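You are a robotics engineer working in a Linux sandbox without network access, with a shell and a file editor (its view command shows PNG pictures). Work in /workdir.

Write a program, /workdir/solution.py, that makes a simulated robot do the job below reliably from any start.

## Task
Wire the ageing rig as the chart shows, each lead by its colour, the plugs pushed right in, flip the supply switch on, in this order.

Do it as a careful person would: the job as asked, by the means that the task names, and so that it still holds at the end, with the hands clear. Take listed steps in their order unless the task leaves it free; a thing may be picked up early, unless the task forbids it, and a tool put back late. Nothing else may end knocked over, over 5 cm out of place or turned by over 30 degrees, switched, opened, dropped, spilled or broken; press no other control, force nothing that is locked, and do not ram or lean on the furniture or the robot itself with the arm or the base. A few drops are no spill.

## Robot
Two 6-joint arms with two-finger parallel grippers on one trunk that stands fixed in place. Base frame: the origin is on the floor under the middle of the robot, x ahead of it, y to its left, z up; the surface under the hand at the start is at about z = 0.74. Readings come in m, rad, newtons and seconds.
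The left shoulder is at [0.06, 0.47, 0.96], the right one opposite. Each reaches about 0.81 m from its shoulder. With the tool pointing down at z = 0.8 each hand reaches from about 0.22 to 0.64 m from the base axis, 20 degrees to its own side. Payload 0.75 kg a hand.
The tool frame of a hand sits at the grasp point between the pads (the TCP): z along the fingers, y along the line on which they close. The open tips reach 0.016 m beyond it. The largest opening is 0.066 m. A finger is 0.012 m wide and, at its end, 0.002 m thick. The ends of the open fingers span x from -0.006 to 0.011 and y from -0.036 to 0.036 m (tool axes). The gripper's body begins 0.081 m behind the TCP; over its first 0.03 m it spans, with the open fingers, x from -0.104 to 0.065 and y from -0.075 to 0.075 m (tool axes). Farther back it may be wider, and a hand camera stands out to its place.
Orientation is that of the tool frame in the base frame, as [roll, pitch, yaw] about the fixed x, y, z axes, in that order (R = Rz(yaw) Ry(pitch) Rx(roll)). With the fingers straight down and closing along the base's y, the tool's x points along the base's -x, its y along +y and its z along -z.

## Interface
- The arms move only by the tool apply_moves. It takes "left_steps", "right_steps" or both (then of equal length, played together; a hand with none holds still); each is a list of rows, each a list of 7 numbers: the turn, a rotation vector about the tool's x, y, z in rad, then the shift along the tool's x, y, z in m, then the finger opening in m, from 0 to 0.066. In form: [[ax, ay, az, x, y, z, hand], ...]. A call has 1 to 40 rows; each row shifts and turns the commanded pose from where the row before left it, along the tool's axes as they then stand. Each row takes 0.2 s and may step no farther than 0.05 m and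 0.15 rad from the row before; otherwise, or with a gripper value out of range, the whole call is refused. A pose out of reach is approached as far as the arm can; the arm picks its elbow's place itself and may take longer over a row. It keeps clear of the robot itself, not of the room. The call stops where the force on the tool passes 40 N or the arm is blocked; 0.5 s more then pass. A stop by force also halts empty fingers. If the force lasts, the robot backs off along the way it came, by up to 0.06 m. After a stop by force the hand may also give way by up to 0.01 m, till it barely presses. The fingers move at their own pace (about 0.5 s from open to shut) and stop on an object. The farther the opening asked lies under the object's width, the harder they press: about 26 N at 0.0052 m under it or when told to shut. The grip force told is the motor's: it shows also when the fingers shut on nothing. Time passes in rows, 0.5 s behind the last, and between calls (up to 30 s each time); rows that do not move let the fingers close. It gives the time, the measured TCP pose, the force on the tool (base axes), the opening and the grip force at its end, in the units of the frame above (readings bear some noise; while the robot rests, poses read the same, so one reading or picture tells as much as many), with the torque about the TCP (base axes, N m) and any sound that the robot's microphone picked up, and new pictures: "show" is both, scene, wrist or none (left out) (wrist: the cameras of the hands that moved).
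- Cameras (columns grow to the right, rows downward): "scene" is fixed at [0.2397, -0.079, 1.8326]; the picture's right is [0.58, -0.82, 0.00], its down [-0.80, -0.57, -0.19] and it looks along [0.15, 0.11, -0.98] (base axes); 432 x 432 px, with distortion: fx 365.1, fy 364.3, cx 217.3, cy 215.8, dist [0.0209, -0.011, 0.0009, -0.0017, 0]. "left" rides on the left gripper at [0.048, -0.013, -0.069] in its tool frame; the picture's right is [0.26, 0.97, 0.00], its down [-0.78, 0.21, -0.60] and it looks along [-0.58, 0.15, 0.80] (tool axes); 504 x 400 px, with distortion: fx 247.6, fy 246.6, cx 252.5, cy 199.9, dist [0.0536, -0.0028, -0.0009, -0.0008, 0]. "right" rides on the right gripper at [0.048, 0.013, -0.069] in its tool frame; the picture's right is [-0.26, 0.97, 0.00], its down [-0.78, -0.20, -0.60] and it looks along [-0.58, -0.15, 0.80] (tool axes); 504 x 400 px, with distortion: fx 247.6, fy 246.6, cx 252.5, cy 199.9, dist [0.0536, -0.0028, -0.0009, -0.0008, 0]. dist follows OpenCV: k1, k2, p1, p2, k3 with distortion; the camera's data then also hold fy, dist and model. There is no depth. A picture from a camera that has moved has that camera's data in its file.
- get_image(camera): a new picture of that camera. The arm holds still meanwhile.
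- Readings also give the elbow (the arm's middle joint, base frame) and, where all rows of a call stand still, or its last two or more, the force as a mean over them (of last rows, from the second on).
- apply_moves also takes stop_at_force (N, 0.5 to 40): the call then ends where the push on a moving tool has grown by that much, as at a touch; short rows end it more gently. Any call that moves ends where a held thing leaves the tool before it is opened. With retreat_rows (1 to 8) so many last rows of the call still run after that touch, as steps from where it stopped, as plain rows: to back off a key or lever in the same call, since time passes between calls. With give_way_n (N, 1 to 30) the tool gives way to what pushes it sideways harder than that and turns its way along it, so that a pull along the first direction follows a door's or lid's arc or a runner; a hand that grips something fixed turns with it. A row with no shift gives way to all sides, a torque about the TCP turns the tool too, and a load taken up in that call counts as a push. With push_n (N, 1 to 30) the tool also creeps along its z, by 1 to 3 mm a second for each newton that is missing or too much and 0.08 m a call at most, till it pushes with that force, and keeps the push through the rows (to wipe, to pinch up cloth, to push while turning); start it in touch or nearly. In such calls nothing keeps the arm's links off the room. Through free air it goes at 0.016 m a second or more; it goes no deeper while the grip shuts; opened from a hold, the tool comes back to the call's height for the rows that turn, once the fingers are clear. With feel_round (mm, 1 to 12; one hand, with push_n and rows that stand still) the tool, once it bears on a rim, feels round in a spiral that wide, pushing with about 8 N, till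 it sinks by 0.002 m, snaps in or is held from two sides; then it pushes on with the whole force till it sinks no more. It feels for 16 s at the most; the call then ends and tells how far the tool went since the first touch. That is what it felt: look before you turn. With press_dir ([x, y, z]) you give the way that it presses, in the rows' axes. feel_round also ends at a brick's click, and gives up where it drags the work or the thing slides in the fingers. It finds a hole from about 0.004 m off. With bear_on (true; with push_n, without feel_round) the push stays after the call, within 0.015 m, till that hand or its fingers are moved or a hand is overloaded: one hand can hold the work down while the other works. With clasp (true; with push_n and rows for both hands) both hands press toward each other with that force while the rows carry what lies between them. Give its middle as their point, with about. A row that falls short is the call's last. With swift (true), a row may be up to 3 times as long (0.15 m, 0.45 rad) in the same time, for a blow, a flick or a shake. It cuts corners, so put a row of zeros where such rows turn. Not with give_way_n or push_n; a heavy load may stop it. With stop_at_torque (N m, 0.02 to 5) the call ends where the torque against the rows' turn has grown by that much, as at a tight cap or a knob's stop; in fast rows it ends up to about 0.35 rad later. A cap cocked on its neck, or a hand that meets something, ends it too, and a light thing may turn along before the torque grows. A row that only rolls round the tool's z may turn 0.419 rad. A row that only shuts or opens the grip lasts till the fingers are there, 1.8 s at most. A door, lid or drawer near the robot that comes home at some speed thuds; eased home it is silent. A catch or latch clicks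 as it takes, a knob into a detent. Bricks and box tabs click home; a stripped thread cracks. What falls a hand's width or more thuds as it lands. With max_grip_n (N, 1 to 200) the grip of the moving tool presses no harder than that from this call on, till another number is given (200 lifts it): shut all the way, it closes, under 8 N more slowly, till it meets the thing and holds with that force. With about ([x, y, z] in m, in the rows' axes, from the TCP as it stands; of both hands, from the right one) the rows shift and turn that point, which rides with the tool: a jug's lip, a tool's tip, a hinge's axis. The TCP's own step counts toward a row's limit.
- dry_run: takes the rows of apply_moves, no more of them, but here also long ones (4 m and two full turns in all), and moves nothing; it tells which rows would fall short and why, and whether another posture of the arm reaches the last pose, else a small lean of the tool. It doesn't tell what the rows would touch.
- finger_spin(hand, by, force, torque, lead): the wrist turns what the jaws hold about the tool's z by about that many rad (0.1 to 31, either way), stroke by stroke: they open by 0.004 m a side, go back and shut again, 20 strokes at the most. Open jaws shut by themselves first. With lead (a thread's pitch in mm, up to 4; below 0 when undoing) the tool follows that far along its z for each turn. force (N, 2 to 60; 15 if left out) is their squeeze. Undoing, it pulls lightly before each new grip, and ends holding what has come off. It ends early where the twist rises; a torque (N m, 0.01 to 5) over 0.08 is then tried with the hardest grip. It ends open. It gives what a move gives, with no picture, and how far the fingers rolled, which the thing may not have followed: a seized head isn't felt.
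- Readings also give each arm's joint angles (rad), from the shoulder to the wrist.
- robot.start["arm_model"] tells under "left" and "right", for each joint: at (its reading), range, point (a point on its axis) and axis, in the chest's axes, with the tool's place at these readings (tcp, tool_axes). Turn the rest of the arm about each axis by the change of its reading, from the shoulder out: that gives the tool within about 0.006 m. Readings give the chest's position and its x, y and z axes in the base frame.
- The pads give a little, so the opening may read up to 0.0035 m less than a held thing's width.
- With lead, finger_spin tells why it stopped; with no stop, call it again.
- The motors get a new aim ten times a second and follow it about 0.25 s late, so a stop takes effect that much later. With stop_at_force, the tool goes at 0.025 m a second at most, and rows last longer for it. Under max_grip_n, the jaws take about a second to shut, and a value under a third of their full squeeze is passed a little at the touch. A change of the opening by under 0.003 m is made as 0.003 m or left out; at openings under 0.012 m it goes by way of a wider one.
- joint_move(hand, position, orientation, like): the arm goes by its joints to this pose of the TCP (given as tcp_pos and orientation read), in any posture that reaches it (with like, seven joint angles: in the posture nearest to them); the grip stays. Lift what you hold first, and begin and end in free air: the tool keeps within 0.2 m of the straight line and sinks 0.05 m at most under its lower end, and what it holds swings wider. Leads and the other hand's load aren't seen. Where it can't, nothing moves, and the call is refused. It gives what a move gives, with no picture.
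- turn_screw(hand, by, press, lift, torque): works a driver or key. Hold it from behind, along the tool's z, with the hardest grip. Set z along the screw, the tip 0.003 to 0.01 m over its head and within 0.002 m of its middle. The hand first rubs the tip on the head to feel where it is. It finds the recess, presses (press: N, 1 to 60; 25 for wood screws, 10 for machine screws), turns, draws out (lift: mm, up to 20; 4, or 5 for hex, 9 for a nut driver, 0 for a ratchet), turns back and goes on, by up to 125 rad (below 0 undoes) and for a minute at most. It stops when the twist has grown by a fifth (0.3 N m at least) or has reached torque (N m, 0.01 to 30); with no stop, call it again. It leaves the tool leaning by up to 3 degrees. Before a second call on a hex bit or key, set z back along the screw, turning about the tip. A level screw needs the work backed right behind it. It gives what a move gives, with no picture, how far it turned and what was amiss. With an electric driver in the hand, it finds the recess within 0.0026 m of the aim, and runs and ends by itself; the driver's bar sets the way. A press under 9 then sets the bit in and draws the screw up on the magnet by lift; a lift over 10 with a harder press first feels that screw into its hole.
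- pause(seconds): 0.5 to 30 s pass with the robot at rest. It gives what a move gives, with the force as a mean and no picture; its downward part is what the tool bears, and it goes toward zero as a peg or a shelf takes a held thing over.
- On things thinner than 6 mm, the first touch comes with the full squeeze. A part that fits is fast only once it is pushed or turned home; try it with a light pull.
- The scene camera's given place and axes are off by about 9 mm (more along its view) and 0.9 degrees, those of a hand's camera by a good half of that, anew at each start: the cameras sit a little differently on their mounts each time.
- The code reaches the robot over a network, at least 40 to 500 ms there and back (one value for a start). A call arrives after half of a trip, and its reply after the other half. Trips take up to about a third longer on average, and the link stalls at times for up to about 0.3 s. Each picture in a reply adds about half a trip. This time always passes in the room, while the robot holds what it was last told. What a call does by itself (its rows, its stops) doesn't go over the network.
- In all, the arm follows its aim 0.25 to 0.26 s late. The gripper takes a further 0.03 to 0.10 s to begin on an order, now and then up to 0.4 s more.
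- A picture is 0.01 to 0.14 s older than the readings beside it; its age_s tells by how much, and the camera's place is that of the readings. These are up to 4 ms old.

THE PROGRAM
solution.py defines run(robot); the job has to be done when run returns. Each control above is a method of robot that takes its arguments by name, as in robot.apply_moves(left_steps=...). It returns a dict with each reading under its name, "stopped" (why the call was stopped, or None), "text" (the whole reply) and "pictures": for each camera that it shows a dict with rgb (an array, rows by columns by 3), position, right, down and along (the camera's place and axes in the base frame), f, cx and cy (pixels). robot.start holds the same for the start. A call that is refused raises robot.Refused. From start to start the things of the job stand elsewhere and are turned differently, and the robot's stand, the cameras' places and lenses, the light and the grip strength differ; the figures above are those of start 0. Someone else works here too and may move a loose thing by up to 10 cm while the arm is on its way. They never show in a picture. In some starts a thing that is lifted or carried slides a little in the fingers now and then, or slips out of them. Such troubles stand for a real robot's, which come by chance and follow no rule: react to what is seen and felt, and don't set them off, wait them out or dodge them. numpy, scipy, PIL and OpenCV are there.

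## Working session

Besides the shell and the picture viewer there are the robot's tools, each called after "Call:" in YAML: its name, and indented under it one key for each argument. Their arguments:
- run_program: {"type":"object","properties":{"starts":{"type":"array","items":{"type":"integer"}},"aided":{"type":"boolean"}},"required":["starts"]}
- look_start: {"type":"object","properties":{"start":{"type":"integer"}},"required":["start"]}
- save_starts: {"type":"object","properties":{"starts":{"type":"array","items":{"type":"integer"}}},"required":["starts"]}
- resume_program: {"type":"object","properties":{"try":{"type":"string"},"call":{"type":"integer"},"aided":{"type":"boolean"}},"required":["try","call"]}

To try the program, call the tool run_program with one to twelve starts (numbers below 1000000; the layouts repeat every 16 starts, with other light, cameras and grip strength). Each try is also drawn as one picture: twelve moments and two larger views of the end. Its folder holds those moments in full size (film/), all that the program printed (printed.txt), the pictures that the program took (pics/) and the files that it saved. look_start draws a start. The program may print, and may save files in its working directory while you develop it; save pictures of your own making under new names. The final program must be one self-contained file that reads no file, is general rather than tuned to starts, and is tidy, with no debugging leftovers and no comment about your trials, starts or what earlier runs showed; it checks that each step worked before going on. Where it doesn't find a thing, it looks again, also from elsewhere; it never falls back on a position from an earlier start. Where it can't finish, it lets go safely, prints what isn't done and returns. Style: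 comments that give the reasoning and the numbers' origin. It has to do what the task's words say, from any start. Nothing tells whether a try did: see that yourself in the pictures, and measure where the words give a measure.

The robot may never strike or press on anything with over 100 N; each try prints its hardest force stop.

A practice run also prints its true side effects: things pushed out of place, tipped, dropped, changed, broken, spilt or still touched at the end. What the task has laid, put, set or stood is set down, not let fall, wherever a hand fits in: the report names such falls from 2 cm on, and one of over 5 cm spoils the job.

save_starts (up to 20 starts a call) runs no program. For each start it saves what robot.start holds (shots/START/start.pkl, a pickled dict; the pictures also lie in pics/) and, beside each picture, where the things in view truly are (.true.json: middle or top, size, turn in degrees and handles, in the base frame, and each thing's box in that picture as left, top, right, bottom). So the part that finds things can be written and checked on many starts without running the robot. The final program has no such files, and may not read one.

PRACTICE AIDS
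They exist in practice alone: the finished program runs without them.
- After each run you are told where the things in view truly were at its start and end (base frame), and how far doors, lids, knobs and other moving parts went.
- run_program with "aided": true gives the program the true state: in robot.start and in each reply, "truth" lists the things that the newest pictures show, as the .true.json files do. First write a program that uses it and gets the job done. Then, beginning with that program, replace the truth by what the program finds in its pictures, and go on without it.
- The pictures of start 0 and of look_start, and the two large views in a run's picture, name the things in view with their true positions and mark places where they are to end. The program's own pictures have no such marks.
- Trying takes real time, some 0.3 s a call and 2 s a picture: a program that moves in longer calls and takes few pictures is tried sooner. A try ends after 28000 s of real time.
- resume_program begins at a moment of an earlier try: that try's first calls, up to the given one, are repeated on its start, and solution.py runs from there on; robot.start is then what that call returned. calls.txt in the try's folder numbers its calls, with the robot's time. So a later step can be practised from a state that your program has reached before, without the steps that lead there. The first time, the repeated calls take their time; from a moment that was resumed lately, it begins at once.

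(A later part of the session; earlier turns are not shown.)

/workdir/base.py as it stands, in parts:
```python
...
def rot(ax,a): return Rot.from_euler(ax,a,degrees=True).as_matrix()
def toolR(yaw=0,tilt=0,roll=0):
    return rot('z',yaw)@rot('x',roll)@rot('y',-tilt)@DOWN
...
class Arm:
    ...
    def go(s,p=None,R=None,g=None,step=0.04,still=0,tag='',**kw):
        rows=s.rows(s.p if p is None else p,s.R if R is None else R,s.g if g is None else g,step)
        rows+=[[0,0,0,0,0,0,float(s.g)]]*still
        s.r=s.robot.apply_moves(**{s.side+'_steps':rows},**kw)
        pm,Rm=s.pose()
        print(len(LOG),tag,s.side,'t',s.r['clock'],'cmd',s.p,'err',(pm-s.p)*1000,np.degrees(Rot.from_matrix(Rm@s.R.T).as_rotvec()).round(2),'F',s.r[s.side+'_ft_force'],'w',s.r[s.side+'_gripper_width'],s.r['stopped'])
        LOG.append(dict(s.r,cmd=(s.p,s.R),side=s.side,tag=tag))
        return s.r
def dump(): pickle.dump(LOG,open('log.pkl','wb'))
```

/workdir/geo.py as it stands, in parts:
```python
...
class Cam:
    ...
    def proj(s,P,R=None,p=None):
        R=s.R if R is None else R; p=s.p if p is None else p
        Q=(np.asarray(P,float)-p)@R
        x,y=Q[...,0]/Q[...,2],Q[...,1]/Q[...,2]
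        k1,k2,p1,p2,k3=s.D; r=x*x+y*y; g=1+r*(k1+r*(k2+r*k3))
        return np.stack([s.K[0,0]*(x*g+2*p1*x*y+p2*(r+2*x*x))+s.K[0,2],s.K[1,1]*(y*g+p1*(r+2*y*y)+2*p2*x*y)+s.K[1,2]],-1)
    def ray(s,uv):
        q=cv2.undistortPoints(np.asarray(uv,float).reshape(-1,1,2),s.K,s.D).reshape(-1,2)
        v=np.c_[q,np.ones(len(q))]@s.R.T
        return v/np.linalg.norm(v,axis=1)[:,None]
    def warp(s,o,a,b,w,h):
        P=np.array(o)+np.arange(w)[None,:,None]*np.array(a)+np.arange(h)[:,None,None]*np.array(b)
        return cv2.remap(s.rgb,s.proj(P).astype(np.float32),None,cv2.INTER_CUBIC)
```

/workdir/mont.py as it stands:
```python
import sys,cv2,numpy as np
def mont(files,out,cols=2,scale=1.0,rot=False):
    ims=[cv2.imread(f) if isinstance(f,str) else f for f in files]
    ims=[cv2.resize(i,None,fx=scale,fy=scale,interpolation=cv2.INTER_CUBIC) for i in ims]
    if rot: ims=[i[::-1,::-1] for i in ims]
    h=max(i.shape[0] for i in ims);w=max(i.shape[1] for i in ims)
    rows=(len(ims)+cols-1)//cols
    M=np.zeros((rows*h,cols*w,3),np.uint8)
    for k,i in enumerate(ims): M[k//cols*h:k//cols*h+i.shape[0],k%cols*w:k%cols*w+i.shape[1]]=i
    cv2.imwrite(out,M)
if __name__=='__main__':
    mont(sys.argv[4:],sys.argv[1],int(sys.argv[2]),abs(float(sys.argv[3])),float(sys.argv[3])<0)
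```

```bash
cd /workdir; cat > e2.py <<'E'
def run(robot):
    L,R=Arm(robot,'left'),Arm(robot,'right')
    T=[t for t in robot.start['truth'] if 'plug' in t['name']]
    R.go([0.33,-0.3,0.95],toolR(0,0),show='wrist')
    L.go([0.33,0.3,0.95],toolR(0,0),show='wrist')
    for A,name,sg,ys in ((L,'white plug',1,0.24),(R,'green plug',-1,-0.28)):
        t=max([t for t in T if t['name']==name],key=lambda t:sg*t['centre'][1])
        c=np.array(t['centre']); yaw=t['yaw']+90; d=rot('z',yaw)[:,0]
        A.go(c+[0,0,0.06],toolR(yaw-80*sg,-20),show='wrist',tag='side')
        A.go(c+[0,0,0.03],toolR(yaw-80*sg,-20),show='wrist',tag='side')
        A.go(c+[0,0,0.10],toolR(yaw,-10),show='wrist',tag='top')
        A.go(c+[0,0,0.04],toolR(yaw,20),g=0.035,show='wrist',tag='pre')
        for z in (0.025,0.02,0.015,0.01,0.005,0.0):
            A.go(c+[0,0,z],show='wrist' if z in (0.02,0.01,0.0) else 'none',tag='down')
        A.go(c+[0,0,0.008],tag='up')
        A.go(g=0,still=2,show='wrist',tag='shut')
        A.go(c+[0,0,0.06],show='wrist',tag='lift')
        print([t for t in A.r['truth'] if t['name']==name])
        A.go([0.47,ys,0.79],toolR(0,20),show='wrist',tag='front')
        print([t for t in A.r['truth'] if t['name']==name])
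        A.go([0.50,ys,0.78],toolR(0,20),show='both',tag='front')
        print([t for t in A.r['truth'] if t['name']==name])
    dump()
E
cat base.py e2.py > solution.py
```

```text
(no output)
```

Call:
run_program:
  starts: [19,1]
  aided: true

```text
start 19: the program ran to its end; ended at 42 s after 32 calls; force stops 0; side effects: rig white lead a is still touched; rig green lead b is still touched; picture: runs/003_start19/film.png
truly, at the start (base frame, m): white lead middle [0.291, 0.227, 0.743]; white plug middle [0.406, 0.28, 0.746], turned -81.0 degrees; white plug middle [0.418, 0.202, 0.746], turned -84.0 degrees; red lead middle [0.353, -0.087, 0.743]; red plug middle [0.478, -0.057, 0.746], turned -95.0 degrees; red plug middle [0.472, -0.137, 0.746], turned -95.0 degrees; yellow lead middle [0.317, 0.137, 0.744]; yellow plug middle [0.445, 0.146, 0.746], turned -101.0 degrees; yellow plug middle [0.427, 0.07, 0.746], turned -105.0 degrees; blue lead middle [0.301, -0.03, 0.744]; blue plug middle [0.432, -0.021, 0.746], turned -103.0 degrees; blue plug middle [0.408, -0.098, 0.746], turned -103.0 degrees; green lead middle [0.289, -0.347, 0.743]; green plug middle [0.39, -0.268, 0.746], turned -70.0 degrees; green plug middle [0.417, -0.343, 0.746], turned -70.0 degrees; supply switch middle [0.574, 0.248, 0.818], slid to 0.0 (shut 0.0, open 0.016)
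truly, at the end (base frame, m): white lead middle [0.349, 0.244, 0.747]; white plug middle [0.496, 0.246, 0.764], turned -95.0 degrees; white plug middle [0.434, 0.192, 0.747], turned -89.0 degrees; red lead middle [0.353, -0.087, 0.743]; red plug middle [0.478, -0.057, 0.746], turned -95.0 degrees; red plug middle [0.472, -0.137, 0.746], turned -95.0 degrees; yellow lead middle [0.317, 0.137, 0.743]; yellow plug middle [0.445, 0.146, 0.747], turned -101.0 degrees; yellow plug middle [0.427, 0.07, 0.746], turned -105.0 degrees; blue lead middle [0.301, -0.03, 0.744]; blue plug middle [0.432, -0.021, 0.746], turned -103.0 degrees; blue plug middle [0.408, -0.098, 0.746], turned -103.0 degrees; green lead middle [0.348, -0.298, 0.749]; green plug middle [0.419, -0.24, 0.747], turned -84.0 degrees; green plug middle [0.493, -0.271, 0.771], turned -89.0 degrees; supply switch middle [0.574, 0.248, 0.818], slid to 0.0 (shut 0.0, open 0.016)
truly, parts that move: supply switch slides from 0 (shut) to 16 (open) mm: 0 at the start, 0 to 0 on the way, 0 at the end
17 -0.343  0.776] err [0.4 2.5 4. ] [0.7  0.04 0.1 ] F [-3.9, -1.9, 3.4] w 0.066 None
19 top right t 29.4 cmd [ 0.417 -0.343  0.846] err [-2.9  2.  -6.5] [0.11 1.11 0.4 ] F [5.8, 2.4, -4.3] w 0.066 None
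20 pre right t 31.1 cmd [ 0.417 -0.343  0.786] err [ 1.1  3.4 -0.2] [0.44 0.47 0.01] F [4.9, 1.6, -1.0] w 0.035 None
21 down right t 32.0 cmd [ 0.417 -0.343  0.771] err [2.3 4.7 3.9] [ 0.96 -0.2  -0.  ] F [1.9, 0.5, 4.2] w 0.035 None
22 down right t 32.8 cmd [ 0.417 -0.343  0.766] err [2.4 4.6 4.3] [ 0.98 -0.25 -0.  ] F [0.9, 1.9, 5.2] w 0.035 None
23 down right t 33.6 cmd [ 0.417 -0.343  0.761] err [1.1 4.1 3. ] [ 0.88  0.02 -0.06] F [0.8, 1.5, 4.5] w 0.035 None
24 down right t 34.4 cmd [ 0.417 -0.343  0.756] err [1.2 3.9 2.9] [ 0.83  0.   -0.08] F [-1.7, -0.7, 4.6] w 0.035 None
25 down right t 35.2 cmd [ 0.417 -0.343  0.751] err [1.1 4.  5.3] [ 1.02 -0.06 -0.37] F [-5.1, -0.9, 15.1] w 0.035 None
26 down right t 36.1 cmd [ 0.417 -0.343  0.746] err [ 1.7  3.6 10.2] [ 1.27 -0.28 -0.99] F [-15.4, -7.1, 32.4] w 0.0348 None
27 up right t 36.9 cmd [ 0.417 -0.343  0.754] err [1.2 3.6 2. ] [ 0.83 -0.31 -0.24] F [-2.2, -1.5, 6.1] w 0.0348 None
28 shut right t 38.3 cmd [ 0.417 -0.343  0.754] err [1.8 2.3 2.3] [ 0.73 -0.34 -0.28] F [-1.9, -1.1, 2.3] w 0.0116 None
29 lift right t 39.3 cmd [ 0.417 -0.343  0.806] err [-3.2  0.8 -6.2] [ 0.3   0.84 -0.28] F [1.0, 0.4, -7.1] w 0.0116 None
[{'name': 'green plug', 'centre': [0.39, -0.267, 0.747], 'size': [0.013, 0.013, 0.046], 'yaw': -70.0, 'tilt': 90, 'foot_top_z': [0.74, 0.754]}, {'name': 'green plug', 'centre': [0.41, -0.34, 0.791], 'size': [0.013, 0.013, 0.046], 'yaw': -70.0, 'tilt': 89, 'foot_top_z': [0.783, 0.799]}]
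30 front right t 40.5 cmd [ 0.47 -0.28  0.79] err [-3.   0.3  1.5] [0.46 0.   0.08] F [-6.6, -4.5, 2.1] w 0.0114 None
[{'name': 'green plug', 'centre': [0.397, -0.26, 0.747], 'size': [0.013, 0.013, 0.046], 'yaw': -87.0, 'tilt': 90, 'foot_top_z': [0.739, 0.754]}, {'name': 'green plug', 'centre': [0.462, -0.273, 0.782], 'size': [0.013, 0.013, 0.046], 'yaw': -89.0, 'tilt': 91, 'foot_top_z': [0.774, 0.79]}]
31 front right t 41.4 cmd [ 0.5  -0.28  0.78] err [-1.7  2.2  0.9] [ 0.3  -0.11  0.09] F [-8.2, -4.3, 2.0] w 0.0114 None
[{'name': 'green plug', 'centre': [0.416, -0.243, 0.747], 'size': [0.013, 0.013, 0.046], 'yaw': -86.0, 'tilt': 90, 'foot_top_z': [0.74, 0.753]}, {'name': 'green plug', 'centre': [0.493, -0.272, 0.771], 'size': [0.013, 0.013, 0.046], 'yaw': -89.0, 'tilt': 91, 'foot_top_z': [0.763, 0.779]}]

start 1: the program ran to its end; ended at 57 s after 32 calls; force stops 1, the hardest at 45 N; side effects: rig white lead a is still touched; rig green lead b is still touched; picture: runs/003_start1/film.png
truly, at the start (base frame, m): white lead middle [0.312, 0.268, 0.743]; white plug middle [0.44, 0.281, 0.746], turned -102.0 degrees; white plug middle [0.422, 0.203, 0.746], turned -102.0 degrees; red lead middle [0.276, -0.213, 0.743]; red plug middle [0.398, -0.173, 0.746], turned -90.0 degrees; red plug middle [0.398, -0.253, 0.746], turned -90.0 degrees; yellow lead middle [0.343, 0.103, 0.743]; yellow plug middle [0.472, 0.097, 0.746], turned -111.0 degrees; yellow plug middle [0.443, 0.022, 0.746], turned -111.0 degrees; blue lead middle [0.27, -0.031, 0.743]; blue plug middle [0.399, -0.027, 0.746], turned -107.0 degrees; blue plug middle [0.376, -0.104, 0.746], turned -107.0 degrees; green lead middle [0.287, -0.35, 0.743]; green plug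 middle [0.404, -0.297, 0.746], turned -84.0 degrees; green plug middle [0.413, -0.376, 0.746], turned -84.0 degrees; supply switch middle [0.574, 0.248, 0.818], slid to 0.0 (shut 0.0, open 0.016)
truly, at the end (base frame, m): white lead middle [0.348, 0.238, 0.748]; white plug middle [0.495, 0.236, 0.769], turned -87.0 degrees; white plug middle [0.432, 0.197, 0.747], turned -85.0 degrees; red lead middle [0.276, -0.213, 0.743]; red plug middle [0.398, -0.173, 0.746], turned -90.0 degrees; red plug middle [0.398, -0.253, 0.746], turned -90.0 degrees; yellow lead middle [0.343, 0.103, 0.743]; yellow plug middle [0.472, 0.097, 0.746], turned -111.0 degrees; yellow plug middle [0.443, 0.022, 0.746], turned -111.0 degrees; blue lead middle [0.27, -0.031, 0.743]; blue plug middle [0.399, -0.027, 0.746], turned -107.0 degrees; blue plug middle [0.376, -0.104, 0.746], turned -107.0 degrees; green lead middle [0.358, -0.29, 0.751]; green plug middle [0.437, -0.281, 0.747], turned -111.0 degrees; green plug middle [0.504, -0.277, 0.781], turned -94.0 degrees; supply switch middle [0.574, 0.248, 0.818], slid to 0.0 (shut 0.0, open 0.016)
truly, parts that move: supply switch slides from 0 (shut) to 16 (open) mm: 0 at the start, 0 to 0 on the way, 0 at the end
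4 ] F [10.4, 2.2, -5.2] w 0.066 None
20 pre right t 40.6 cmd [ 0.413 -0.376  0.786] err [2.6 3.2 1. ] [ 0.74  0.48 -0.35] F [5.1, 1.7, 1.0] w 0.035 None
21 down right t 41.9 cmd [ 0.413 -0.376  0.771] err [2.4 3.7 2.9] [ 0.86 -0.14 -0.22] F [1.5, 0.2, 5.1] w 0.035 None
22 down right t 43.0 cmd [ 0.413 -0.376  0.766] err [1.8 3.5 2.9] [ 0.69 -0.04 -0.16] F [0.6, 0.6, 5.8] w 0.035 None
23 down right t 44.3 cmd [ 0.413 -0.376  0.761] err [2.1 3.5 3.4] [ 0.75 -0.15 -0.14] F [1.1, 0.5, 3.8] w 0.035 None
24 down right t 45.4 cmd [ 0.413 -0.376  0.756] err [1.3 3.5 3.3] [ 0.69 -0.04 -0.16] F [-0.5, -0.2, 4.6] w 0.035 None
25 down right t 46.7 cmd [ 0.413 -0.376  0.751] err [1.5 2.9 6.8] [ 0.64 -0.16 -0.81] F [-11.2, -0.9, 20.3] w 0.035 None
26 down right t 48.1 cmd [ 0.413 -0.376  0.746] err [ 1.7  2.7 12. ] [ 0.6  -0.34 -1.17] F [-2.5, -0.4, 4.0] w 0.035 stopped in row 1 (right hand): the force on the tool passed its limit at 45 N (the readings are from after the stop); the commanded pose is now the measured one
27 up right t 49.5 cmd [ 0.413 -0.376  0.754] err [-0.4  2.4  5.1] [ 0.43  0.33 -1.16] F [3.4, 1.0, -7.3] w 0.035 None
28 shut right t 51.6 cmd [ 0.413 -0.376  0.754] err [-0.2  2.8  6.2] [ 0.65  0.29 -1.25] F [6.7, 2.8, 0.3] w 0.0115 None
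29 lift right t 53.1 cmd [ 0.413 -0.376  0.806] err [-3.6  0.6  5. ] [ 0.31  0.55 -1.37] F [-1.1, -0.5, -8.6] w 0.0115 None
[{'name': 'green plug', 'centre': [0.404, -0.297, 0.746], 'size': [0.013, 0.013, 0.046], 'yaw': -84.0, 'tilt': 90, 'foot_top_z': [0.74, 0.753]}, {'name': 'green plug', 'centre': [0.411, -0.373, 0.798], 'size': [0.013, 0.013, 0.046], 'yaw': -88.0, 'tilt': 91, 'foot_top_z': [0.791, 0.806]}]
30 front right t 54.8 cmd [ 0.47 -0.28  0.79] err [ 1.  -0.9 14.2] [ 0.57 -0.29 -0.91] F [-7.1, -3.9, 1.9] w 0.0115 None
[{'name': 'green plug', 'centre': [0.41, -0.291, 0.746], 'size': [0.013, 0.013, 0.046], 'yaw': -109.0, 'tilt': 90, 'foot_top_z': [0.739, 0.754]}, {'name': 'green plug', 'centre': [0.472, -0.278, 0.791], 'size': [0.013, 0.013, 0.046], 'yaw': -93.0, 'tilt': 91, 'foot_top_z': [0.784, 0.799]}]
31 front right t 56.1 cmd [ 0.5  -0.28  0.78] err [ 1.9 -0.2 14.2] [ 0.57 -0.29 -1.2 ] F [-8.0, -5.3, 2.2] w 0.0115 None
[{'name': 'green plug', 'centre': [0.433, -0.283, 0.747], 'size': [0.013, 0.013, 0.046], 'yaw': -113.0, 'tilt': 90, 'foot_top_z': [0.74, 0.754]}, {'name': 'green plug', 'centre': [0.503, -0.278, 0.781], 'size': [0.013, 0.013, 0.046], 'yaw': -94.0, 'tilt': 91, 'foot_top_z': [0.774, 0.789]}]
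```

```bash
cd /workdir; ls runs; ls runs/*start1/pics | grep png | tr '\n' ' '
```

```text
002_start19
003_start1
003_start19
000_left.png 000_right.png 000_scene.png 001_right.png 002_left.png 003_left.png 005_left.png 006_left.png 007_left.png 010_left.png 012_left.png 015_left.png 017_left.png 018_left.png 020_left.png 021_left.png 021_scene.png 022_right.png 023_right.png 025_right.png 026_right.png 029_right.png 031_right.png 034_right.png 036_right.png 037_right.png 039_right.png 040_right.png 040_scene.png 
```

```bash
cd /workdir; python3 mont.py v/a.png 3 -1.3 runs/003_start19/pics/{005_left,007_left,017_left,021_left,023_right,040_right}.png runs/003_start1/pics/{021_left,025_right,040_right}.png
```

```text
[ WARN:0@0.029] global loadsave.cpp:275 findDecoder imread_('runs/003_start19/pics/021_left.png'): can't open/read file: check file path/integrity
[ WARN:0@0.036] global loadsave.cpp:275 findDecoder imread_('runs/003_start19/pics/040_right.png'): can't open/read file: check file path/integrity
Traceback (most recent call last):
  File "/workdir/mont.py", line 12, in <module>
    mont(sys.argv[4:],sys.argv[1],int(sys.argv[2]),abs(float(sys.argv[3])),float(sys.argv[3])<0)
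    ~~~~^^^^^^^^^^^^^^^^^^^^^^^^^^^^^^^^^^^^^^^^^^^^^^^^^^^^^^^^^^^^^^^^^^^^^^^^^^^^^^^^^^^^^^^^
  File "/workdir/mont.py", line 4, in mont
    ims=[cv2.resize(i,None,fx=scale,fy=scale,interpolation=cv2.INTER_CUBIC) for i in ims]
         ~~~~~~~~~~^^^^^^^^^^^^^^^^^^^^^^^^^^^^^^^^^^^^^^^^^^^^^^^^^^^^^^^^
cv2.error: OpenCV(4.12.0) /io/opencv/modules/imgproc/src/resize.cpp:4208: error: (-215:Assertion failed) !ssize.empty() in function 'resize'
```

View /workdir/v/a.png

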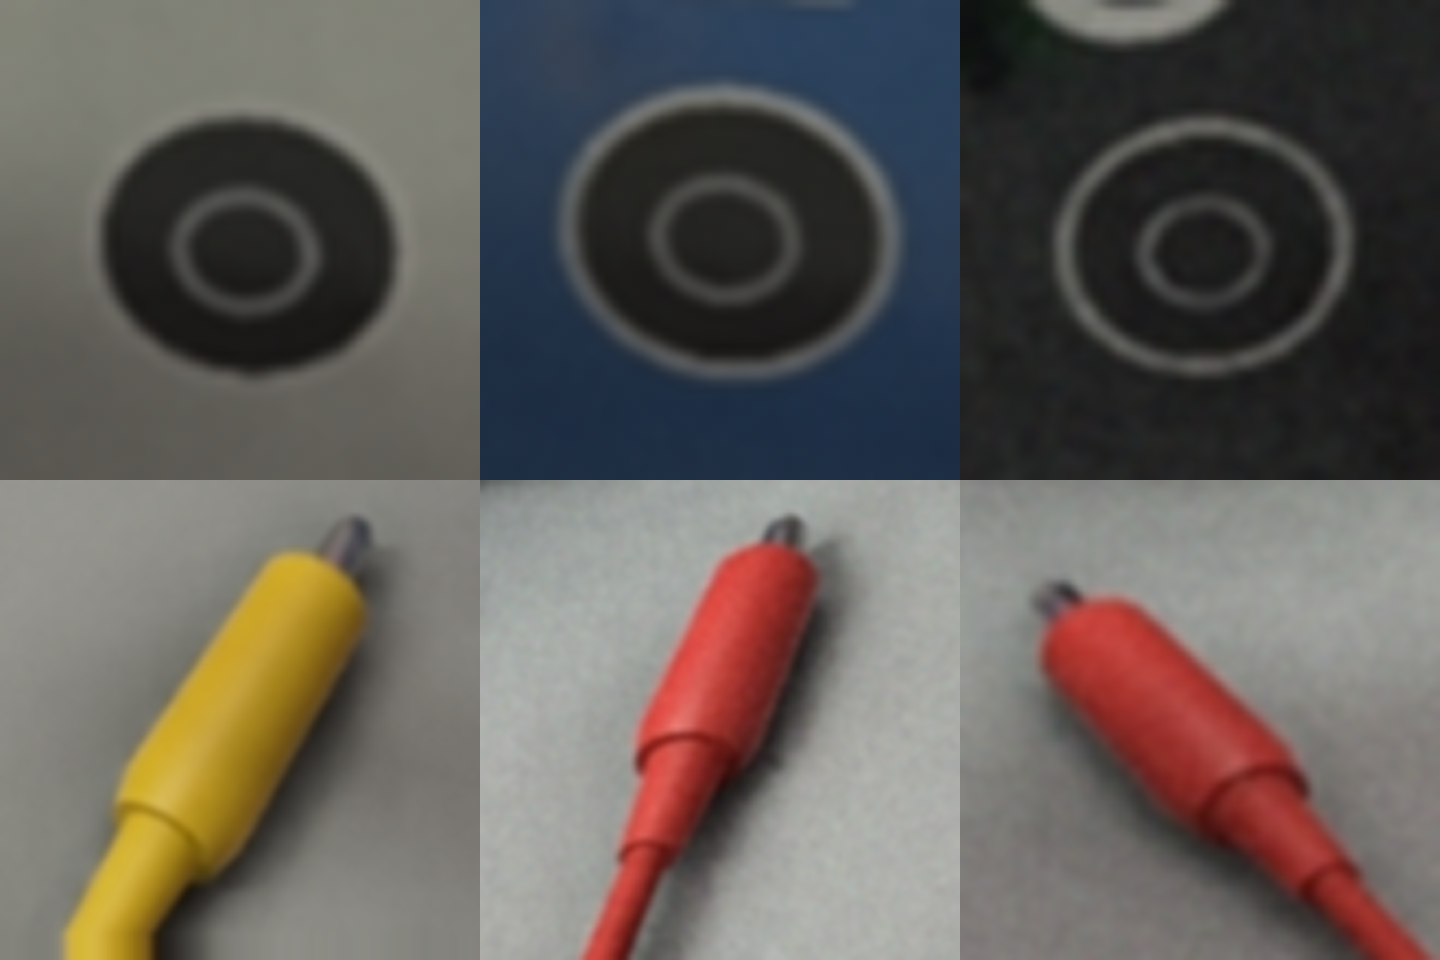

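```bash
cd /workdir; cat >> geo.py <<'E'
from mont import mont
_L={}
def log(run):
    if run not in _L: _L[run]=pickle.load(open(f'runs/{run}/log.pkl','rb'))
    return _L[run]
def pic(run,i):
    e=log(run)[i]; return e['pictures'][e['side']]
E
python3 - <<'E'
from geo import *
mont([pic('003_start19',i)['rgb'][...,::-1] for i in (3,5,16,18,28,31)]+[pic('003_start1',i)['rgb'][...,::-1] for i in (16,19,31)],'v/a.png',3,1.2,True)
E
```

```text
(no output)
```

View /workdir/v/a.png

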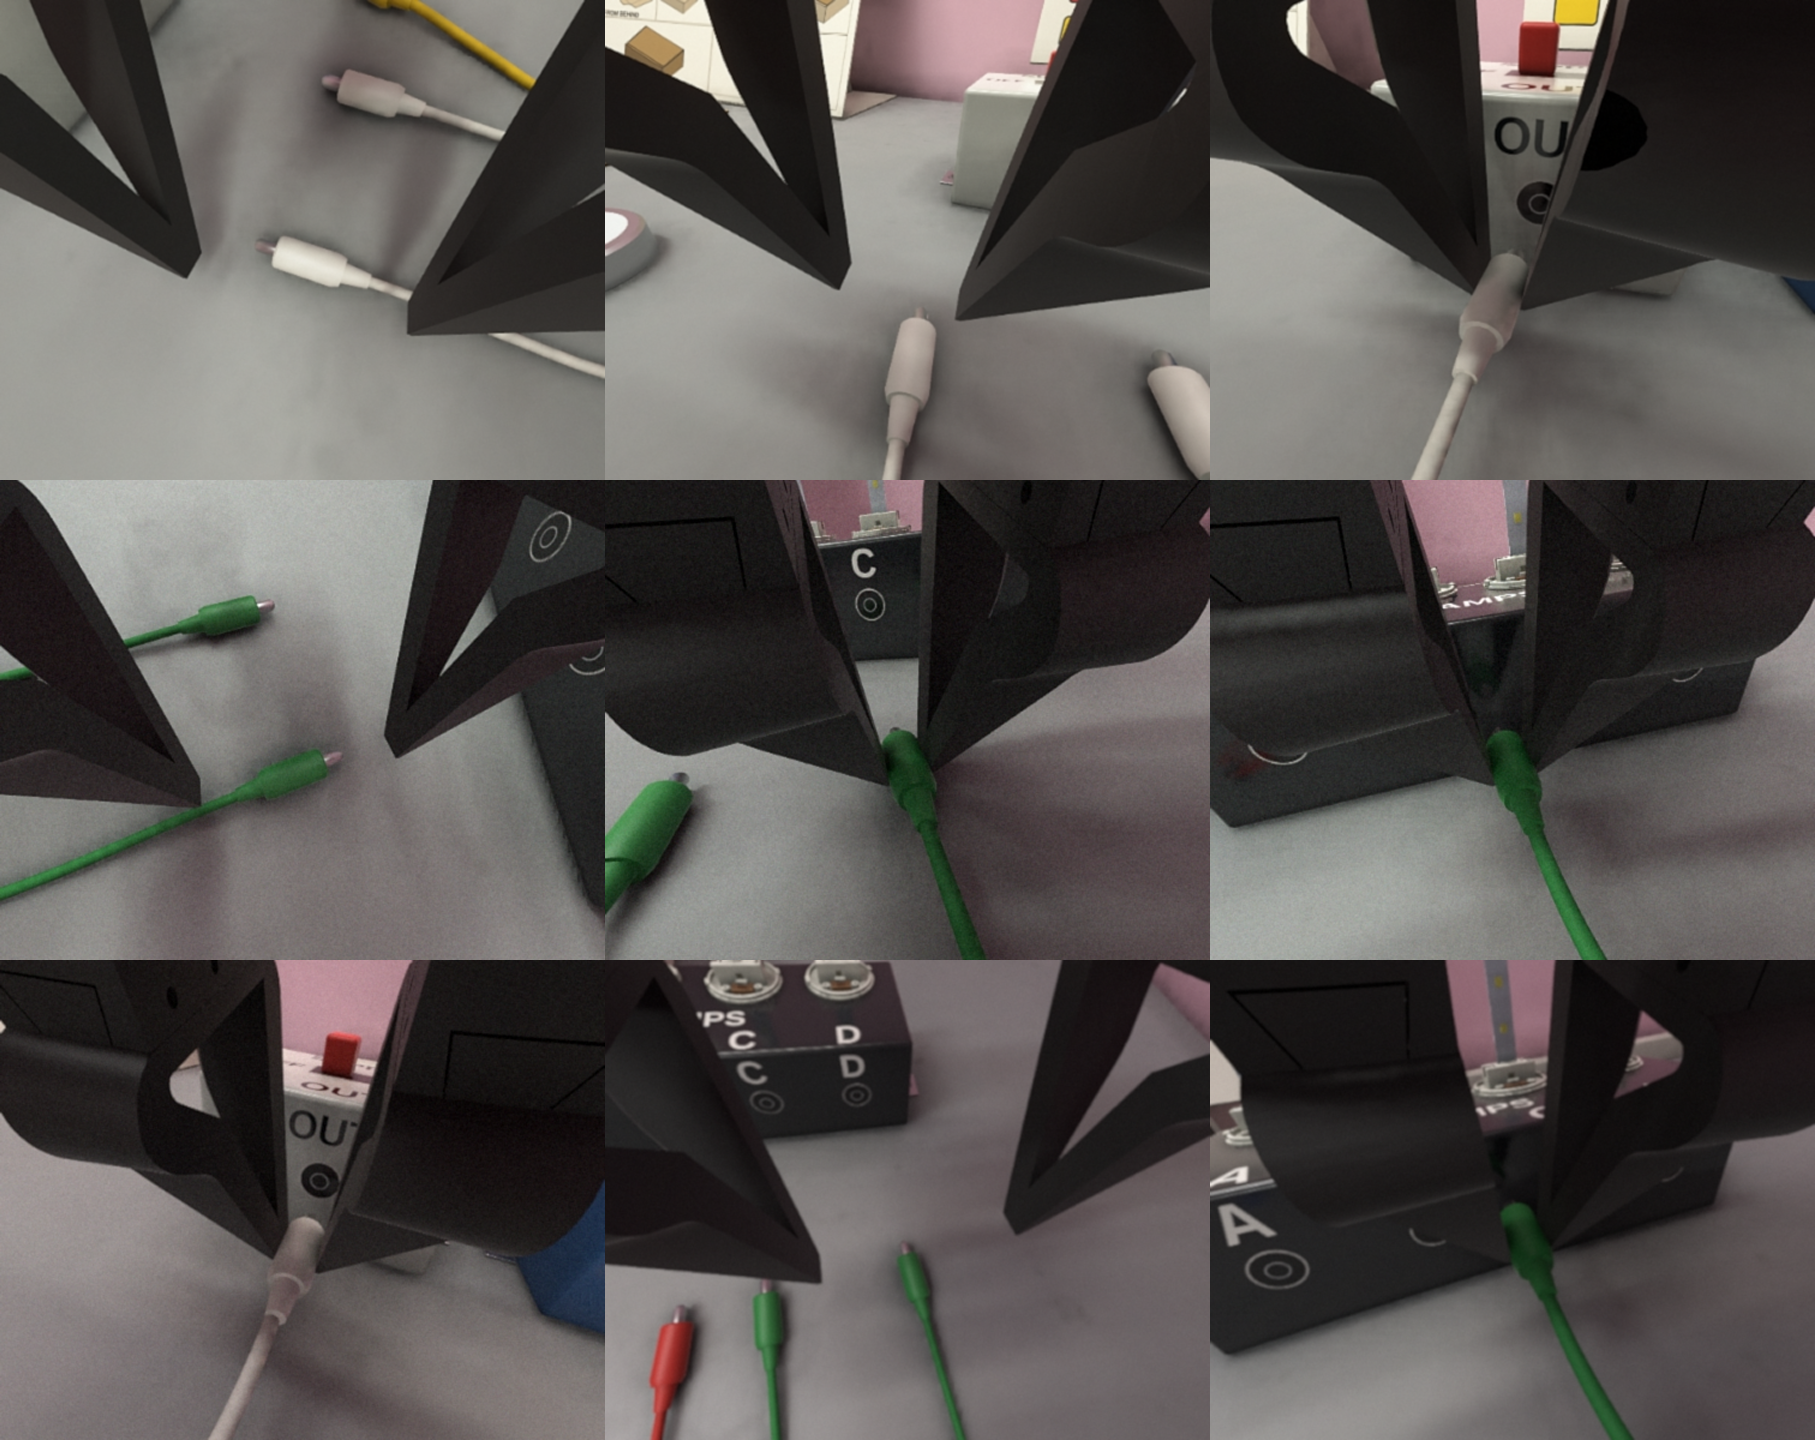

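```bash
cd /workdir; cat > m1.py <<'E'
from geo import *
def refined(s,side):
    st=pickle.load(open(f'shots/{s}/start.pkl','rb'))
    c=Cam(st['pictures'][side]); T=[t for t in json.load(open(f'shots/{s}/pics/000_{side}.true.json'))['things'] if 'box' in t and 'plug' in t['name'] and min(t['box'])>0 and t['box'][2]<c.rgb.shape[1]-1]
    P=np.array([t['centre'] for t in T]); U=np.array([np.reshape(t['box'],(2,2)).mean(0) for t in T])
    def f(x):
        E=Rot.from_rotvec(x[:3]).as_matrix()
        return np.r_[(c.proj(P,E@c.R,c.p+x[3:])-U).ravel()/0.4,x[3:]/0.008,x[:3]/(0.012 if side=='scene' else 0.05)]
    r=least_squares(f,np.zeros(6),loss='soft_l1')
    c.R=Rot.from_rotvec(r.x[:3]).as_matrix()@c.R; c.p=c.p+r.x[3:]; c.P=P;c.U=U
    return c
if __name__=='__main__':
    cs=[refined(s,'scene') for s in range(20)]
    out=[]
    for z in (0.79,0.80):
        out.append(np.median([c.warp([0.70,0.35,z],[0,-.0005,0],[-.0005,0,0],1500,400) for c in cs],0).astype(np.uint8)[...,::-1].copy())
    for s,side in ((19,'scene'),(1,'right'),(0,'left')):
        out.append(refined(s,side).warp([0.54,0.35,0.85],[0,-.0005,0],[0,0,-.0005],1500,260)[...,::-1].copy())
    for o in out:
        o[::100,::4]=(0,0,255);o[::4,::100]=(0,0,255)
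    cv2.imwrite('v/a.png',np.vstack(out))
E
python3 m1.py
```

```text
(no output)
```

View /workdir/v/a.png

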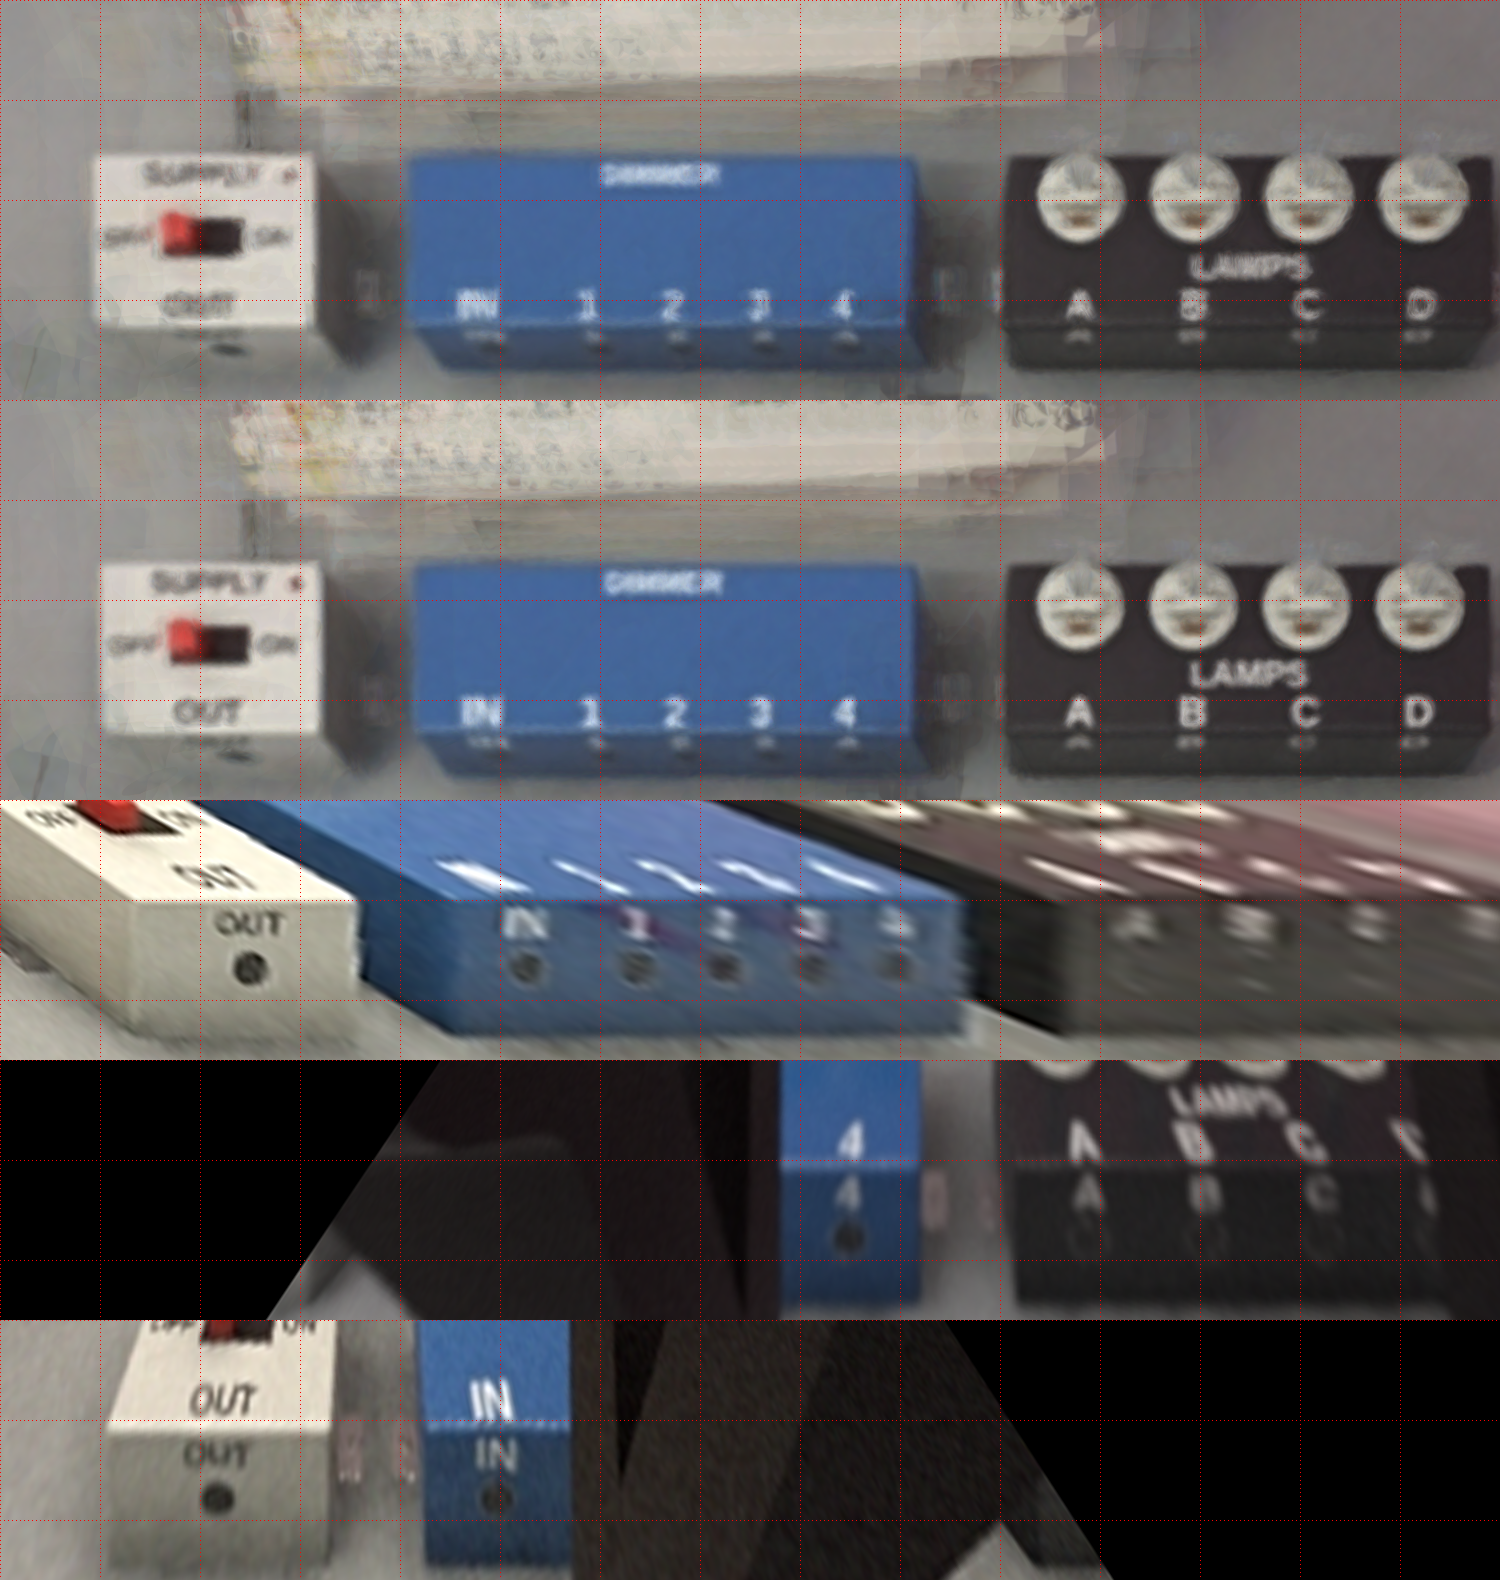

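```bash
cd /workdir; python3 - <<'E'
from geo import *
out=[]
for run,i,uv in (('003_start19',3,[(273,249),(372,282)]),('003_start19',18,[(325,282),(237,314)]),('003_start19',18,[(258,129),(176,146)])):
    c=Cam(pic(run,i)); uv=np.array([503.5,399.5])-np.array(uv)/1.2
    r=c.ray(uv); P=c.p+r*((0.7465-c.p[2])/r[:,2])[:,None]
    d=P[0]-P[1]; print(np.linalg.norm(d),P,r); d/=np.linalg.norm(d); n=np.cross(d,r[0]); n/=np.linalg.norm(n)
    o=c.warp(P[0]-d*0.05-n*0.01,d*0.00005,n*0.00005,1400,400)[...,::-1].copy()
    o[::100,::4]=(0,0,255);o[::4,::100]=(0,0,255); out.append(o)
cv2.imwrite('v/a.png',np.vstack(out))
E
grep -v '^\[' runs/003_start19/printed.txt | head -17 | cut -c1-170
```

```text
0.04047730741499298 [[0.4222 0.2805 0.7465]
 [0.3828 0.2714 0.7465]] [[ 0.292  -0.133  -0.9471]
 [-0.0378 -0.2159 -0.9757]]
0.03500379887386091 [[ 0.4288 -0.3457  0.7465]
 [ 0.3952 -0.3557  0.7465]] [[ 0.1759  0.1585 -0.9716]
 [-0.1128  0.0748 -0.9908]]
0.03587088152132149 [[ 0.4047 -0.2749  0.7465]
 [ 0.37   -0.284   0.7465]] [[-0.024   0.6174 -0.7863]
 [-0.2644  0.5562 -0.7879]]
0  right t 1.6 cmd [ 0.33 -0.3   0.95] err [ 0.2  1.8 -1.2] [-0.09  0.4  -0.21] F [8.0, 4.9, 0.5] w 0.066 None
1  left t 3.2 cmd [0.33 0.3  0.95] err [ 1.5 -0.8 -0.8] [-0.02  0.57  0.09] F [7.3, -5.4, 0.8] w 0.066 None
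2 side left t 6.0 cmd [0.406 0.28  0.806] err [-2.1 -0.4  0.8] [-0.28  0.28  0.39] F [-7.3, 5.7, 2.6] w 0.066 None
3 side left t 6.9 cmd [0.406 0.28  0.776] err [-0.1 -1.7  2.9] [-0.48  0.15  0.03] F [-4.0, 3.2, 3.6] w 0.066 None
4 top left t 9.9 cmd [0.406 0.28  0.846] err [-0.8 -0.5 -6.9] [ 0.13  1.21 -0.55] F [11.2, -5.8, -3.1] w 0.066 None
5 pre left t 11.5 cmd [0.406 0.28  0.786] err [ 1.5 -2.1  1.9] [-0.52  0.33  0.32] F [2.4, -2.9, 1.9] w 0.035 None
6 down left t 12.4 cmd [0.406 0.28  0.771] err [ 2.3 -3.   4.9] [-0.54 -0.2   0.28] F [1.3, -0.8, 4.1] w 0.035 None
7 down left t 13.2 cmd [0.406 0.28  0.766] err [ 2.1 -2.7  3.5] [-0.46 -0.07  0.15] F [0.5, 0.1, 4.1] w 0.035 None
8 down left t 14.0 cmd [0.406 0.28  0.761] err [ 2.1 -2.7  4. ] [-0.46 -0.07  0.15] F [0.6, -0.4, 4.2] w 0.035 None
9 down left t 14.8 cmd [0.406 0.28  0.756] err [ 1.9 -2.5  4.2] [-0.35 -0.05  0.19] F [-0.5, 0.1, 6.5] w 0.0348 None
10 down left t 15.6 cmd [0.406 0.28  0.751] err [ 2.1 -3.1  9. ] [-0.13 -0.42 -0.5 ] F [-7.0, 1.6, 19.2] w 0.0338 None
11 down left t 16.4 cmd [0.406 0.28  0.746] err [ 2.2 -3.7 13.7] [ 0.07 -0.68 -0.9 ] F [-15.4, 6.9, 34.7] w 0.0332 None
12 up left t 17.2 cmd [0.406 0.28  0.754] err [ 1.9 -3.   6.1] [-0.24 -0.44 -0.43] F [-4.2, 1.6, 13.0] w 0.0342 None
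13 shut left t 19.0 cmd [0.406 0.28  0.754] err [ 1.1 -5.1  5.5] [-0.62 -0.39 -0.28] F [-0.4, -1.1, 6.1] w 0.0114 None
14 lift left t 20.0 cmd [0.406 0.28  0.806] err [-2.6 -0.6 -7.4] [ 0.28  0.86 -0.05] F [2.0, -1.5, -6.8] w 0.0114 None
15 front left t 21.1 cmd [0.47 0.24 0.79] err [-1.2  0.3  0.2] [-0.19  0.   -0.28] F [-6.9, 4.9, 2.1] w 0.0114 None
16 front left t 21.9 cmd [0.5  0.24 0.78] err [-0.8  0.  -1. ] [-0.19  0.12 -0.16] F [-7.8, 5.7, 2.3] w 0.0114 None
```

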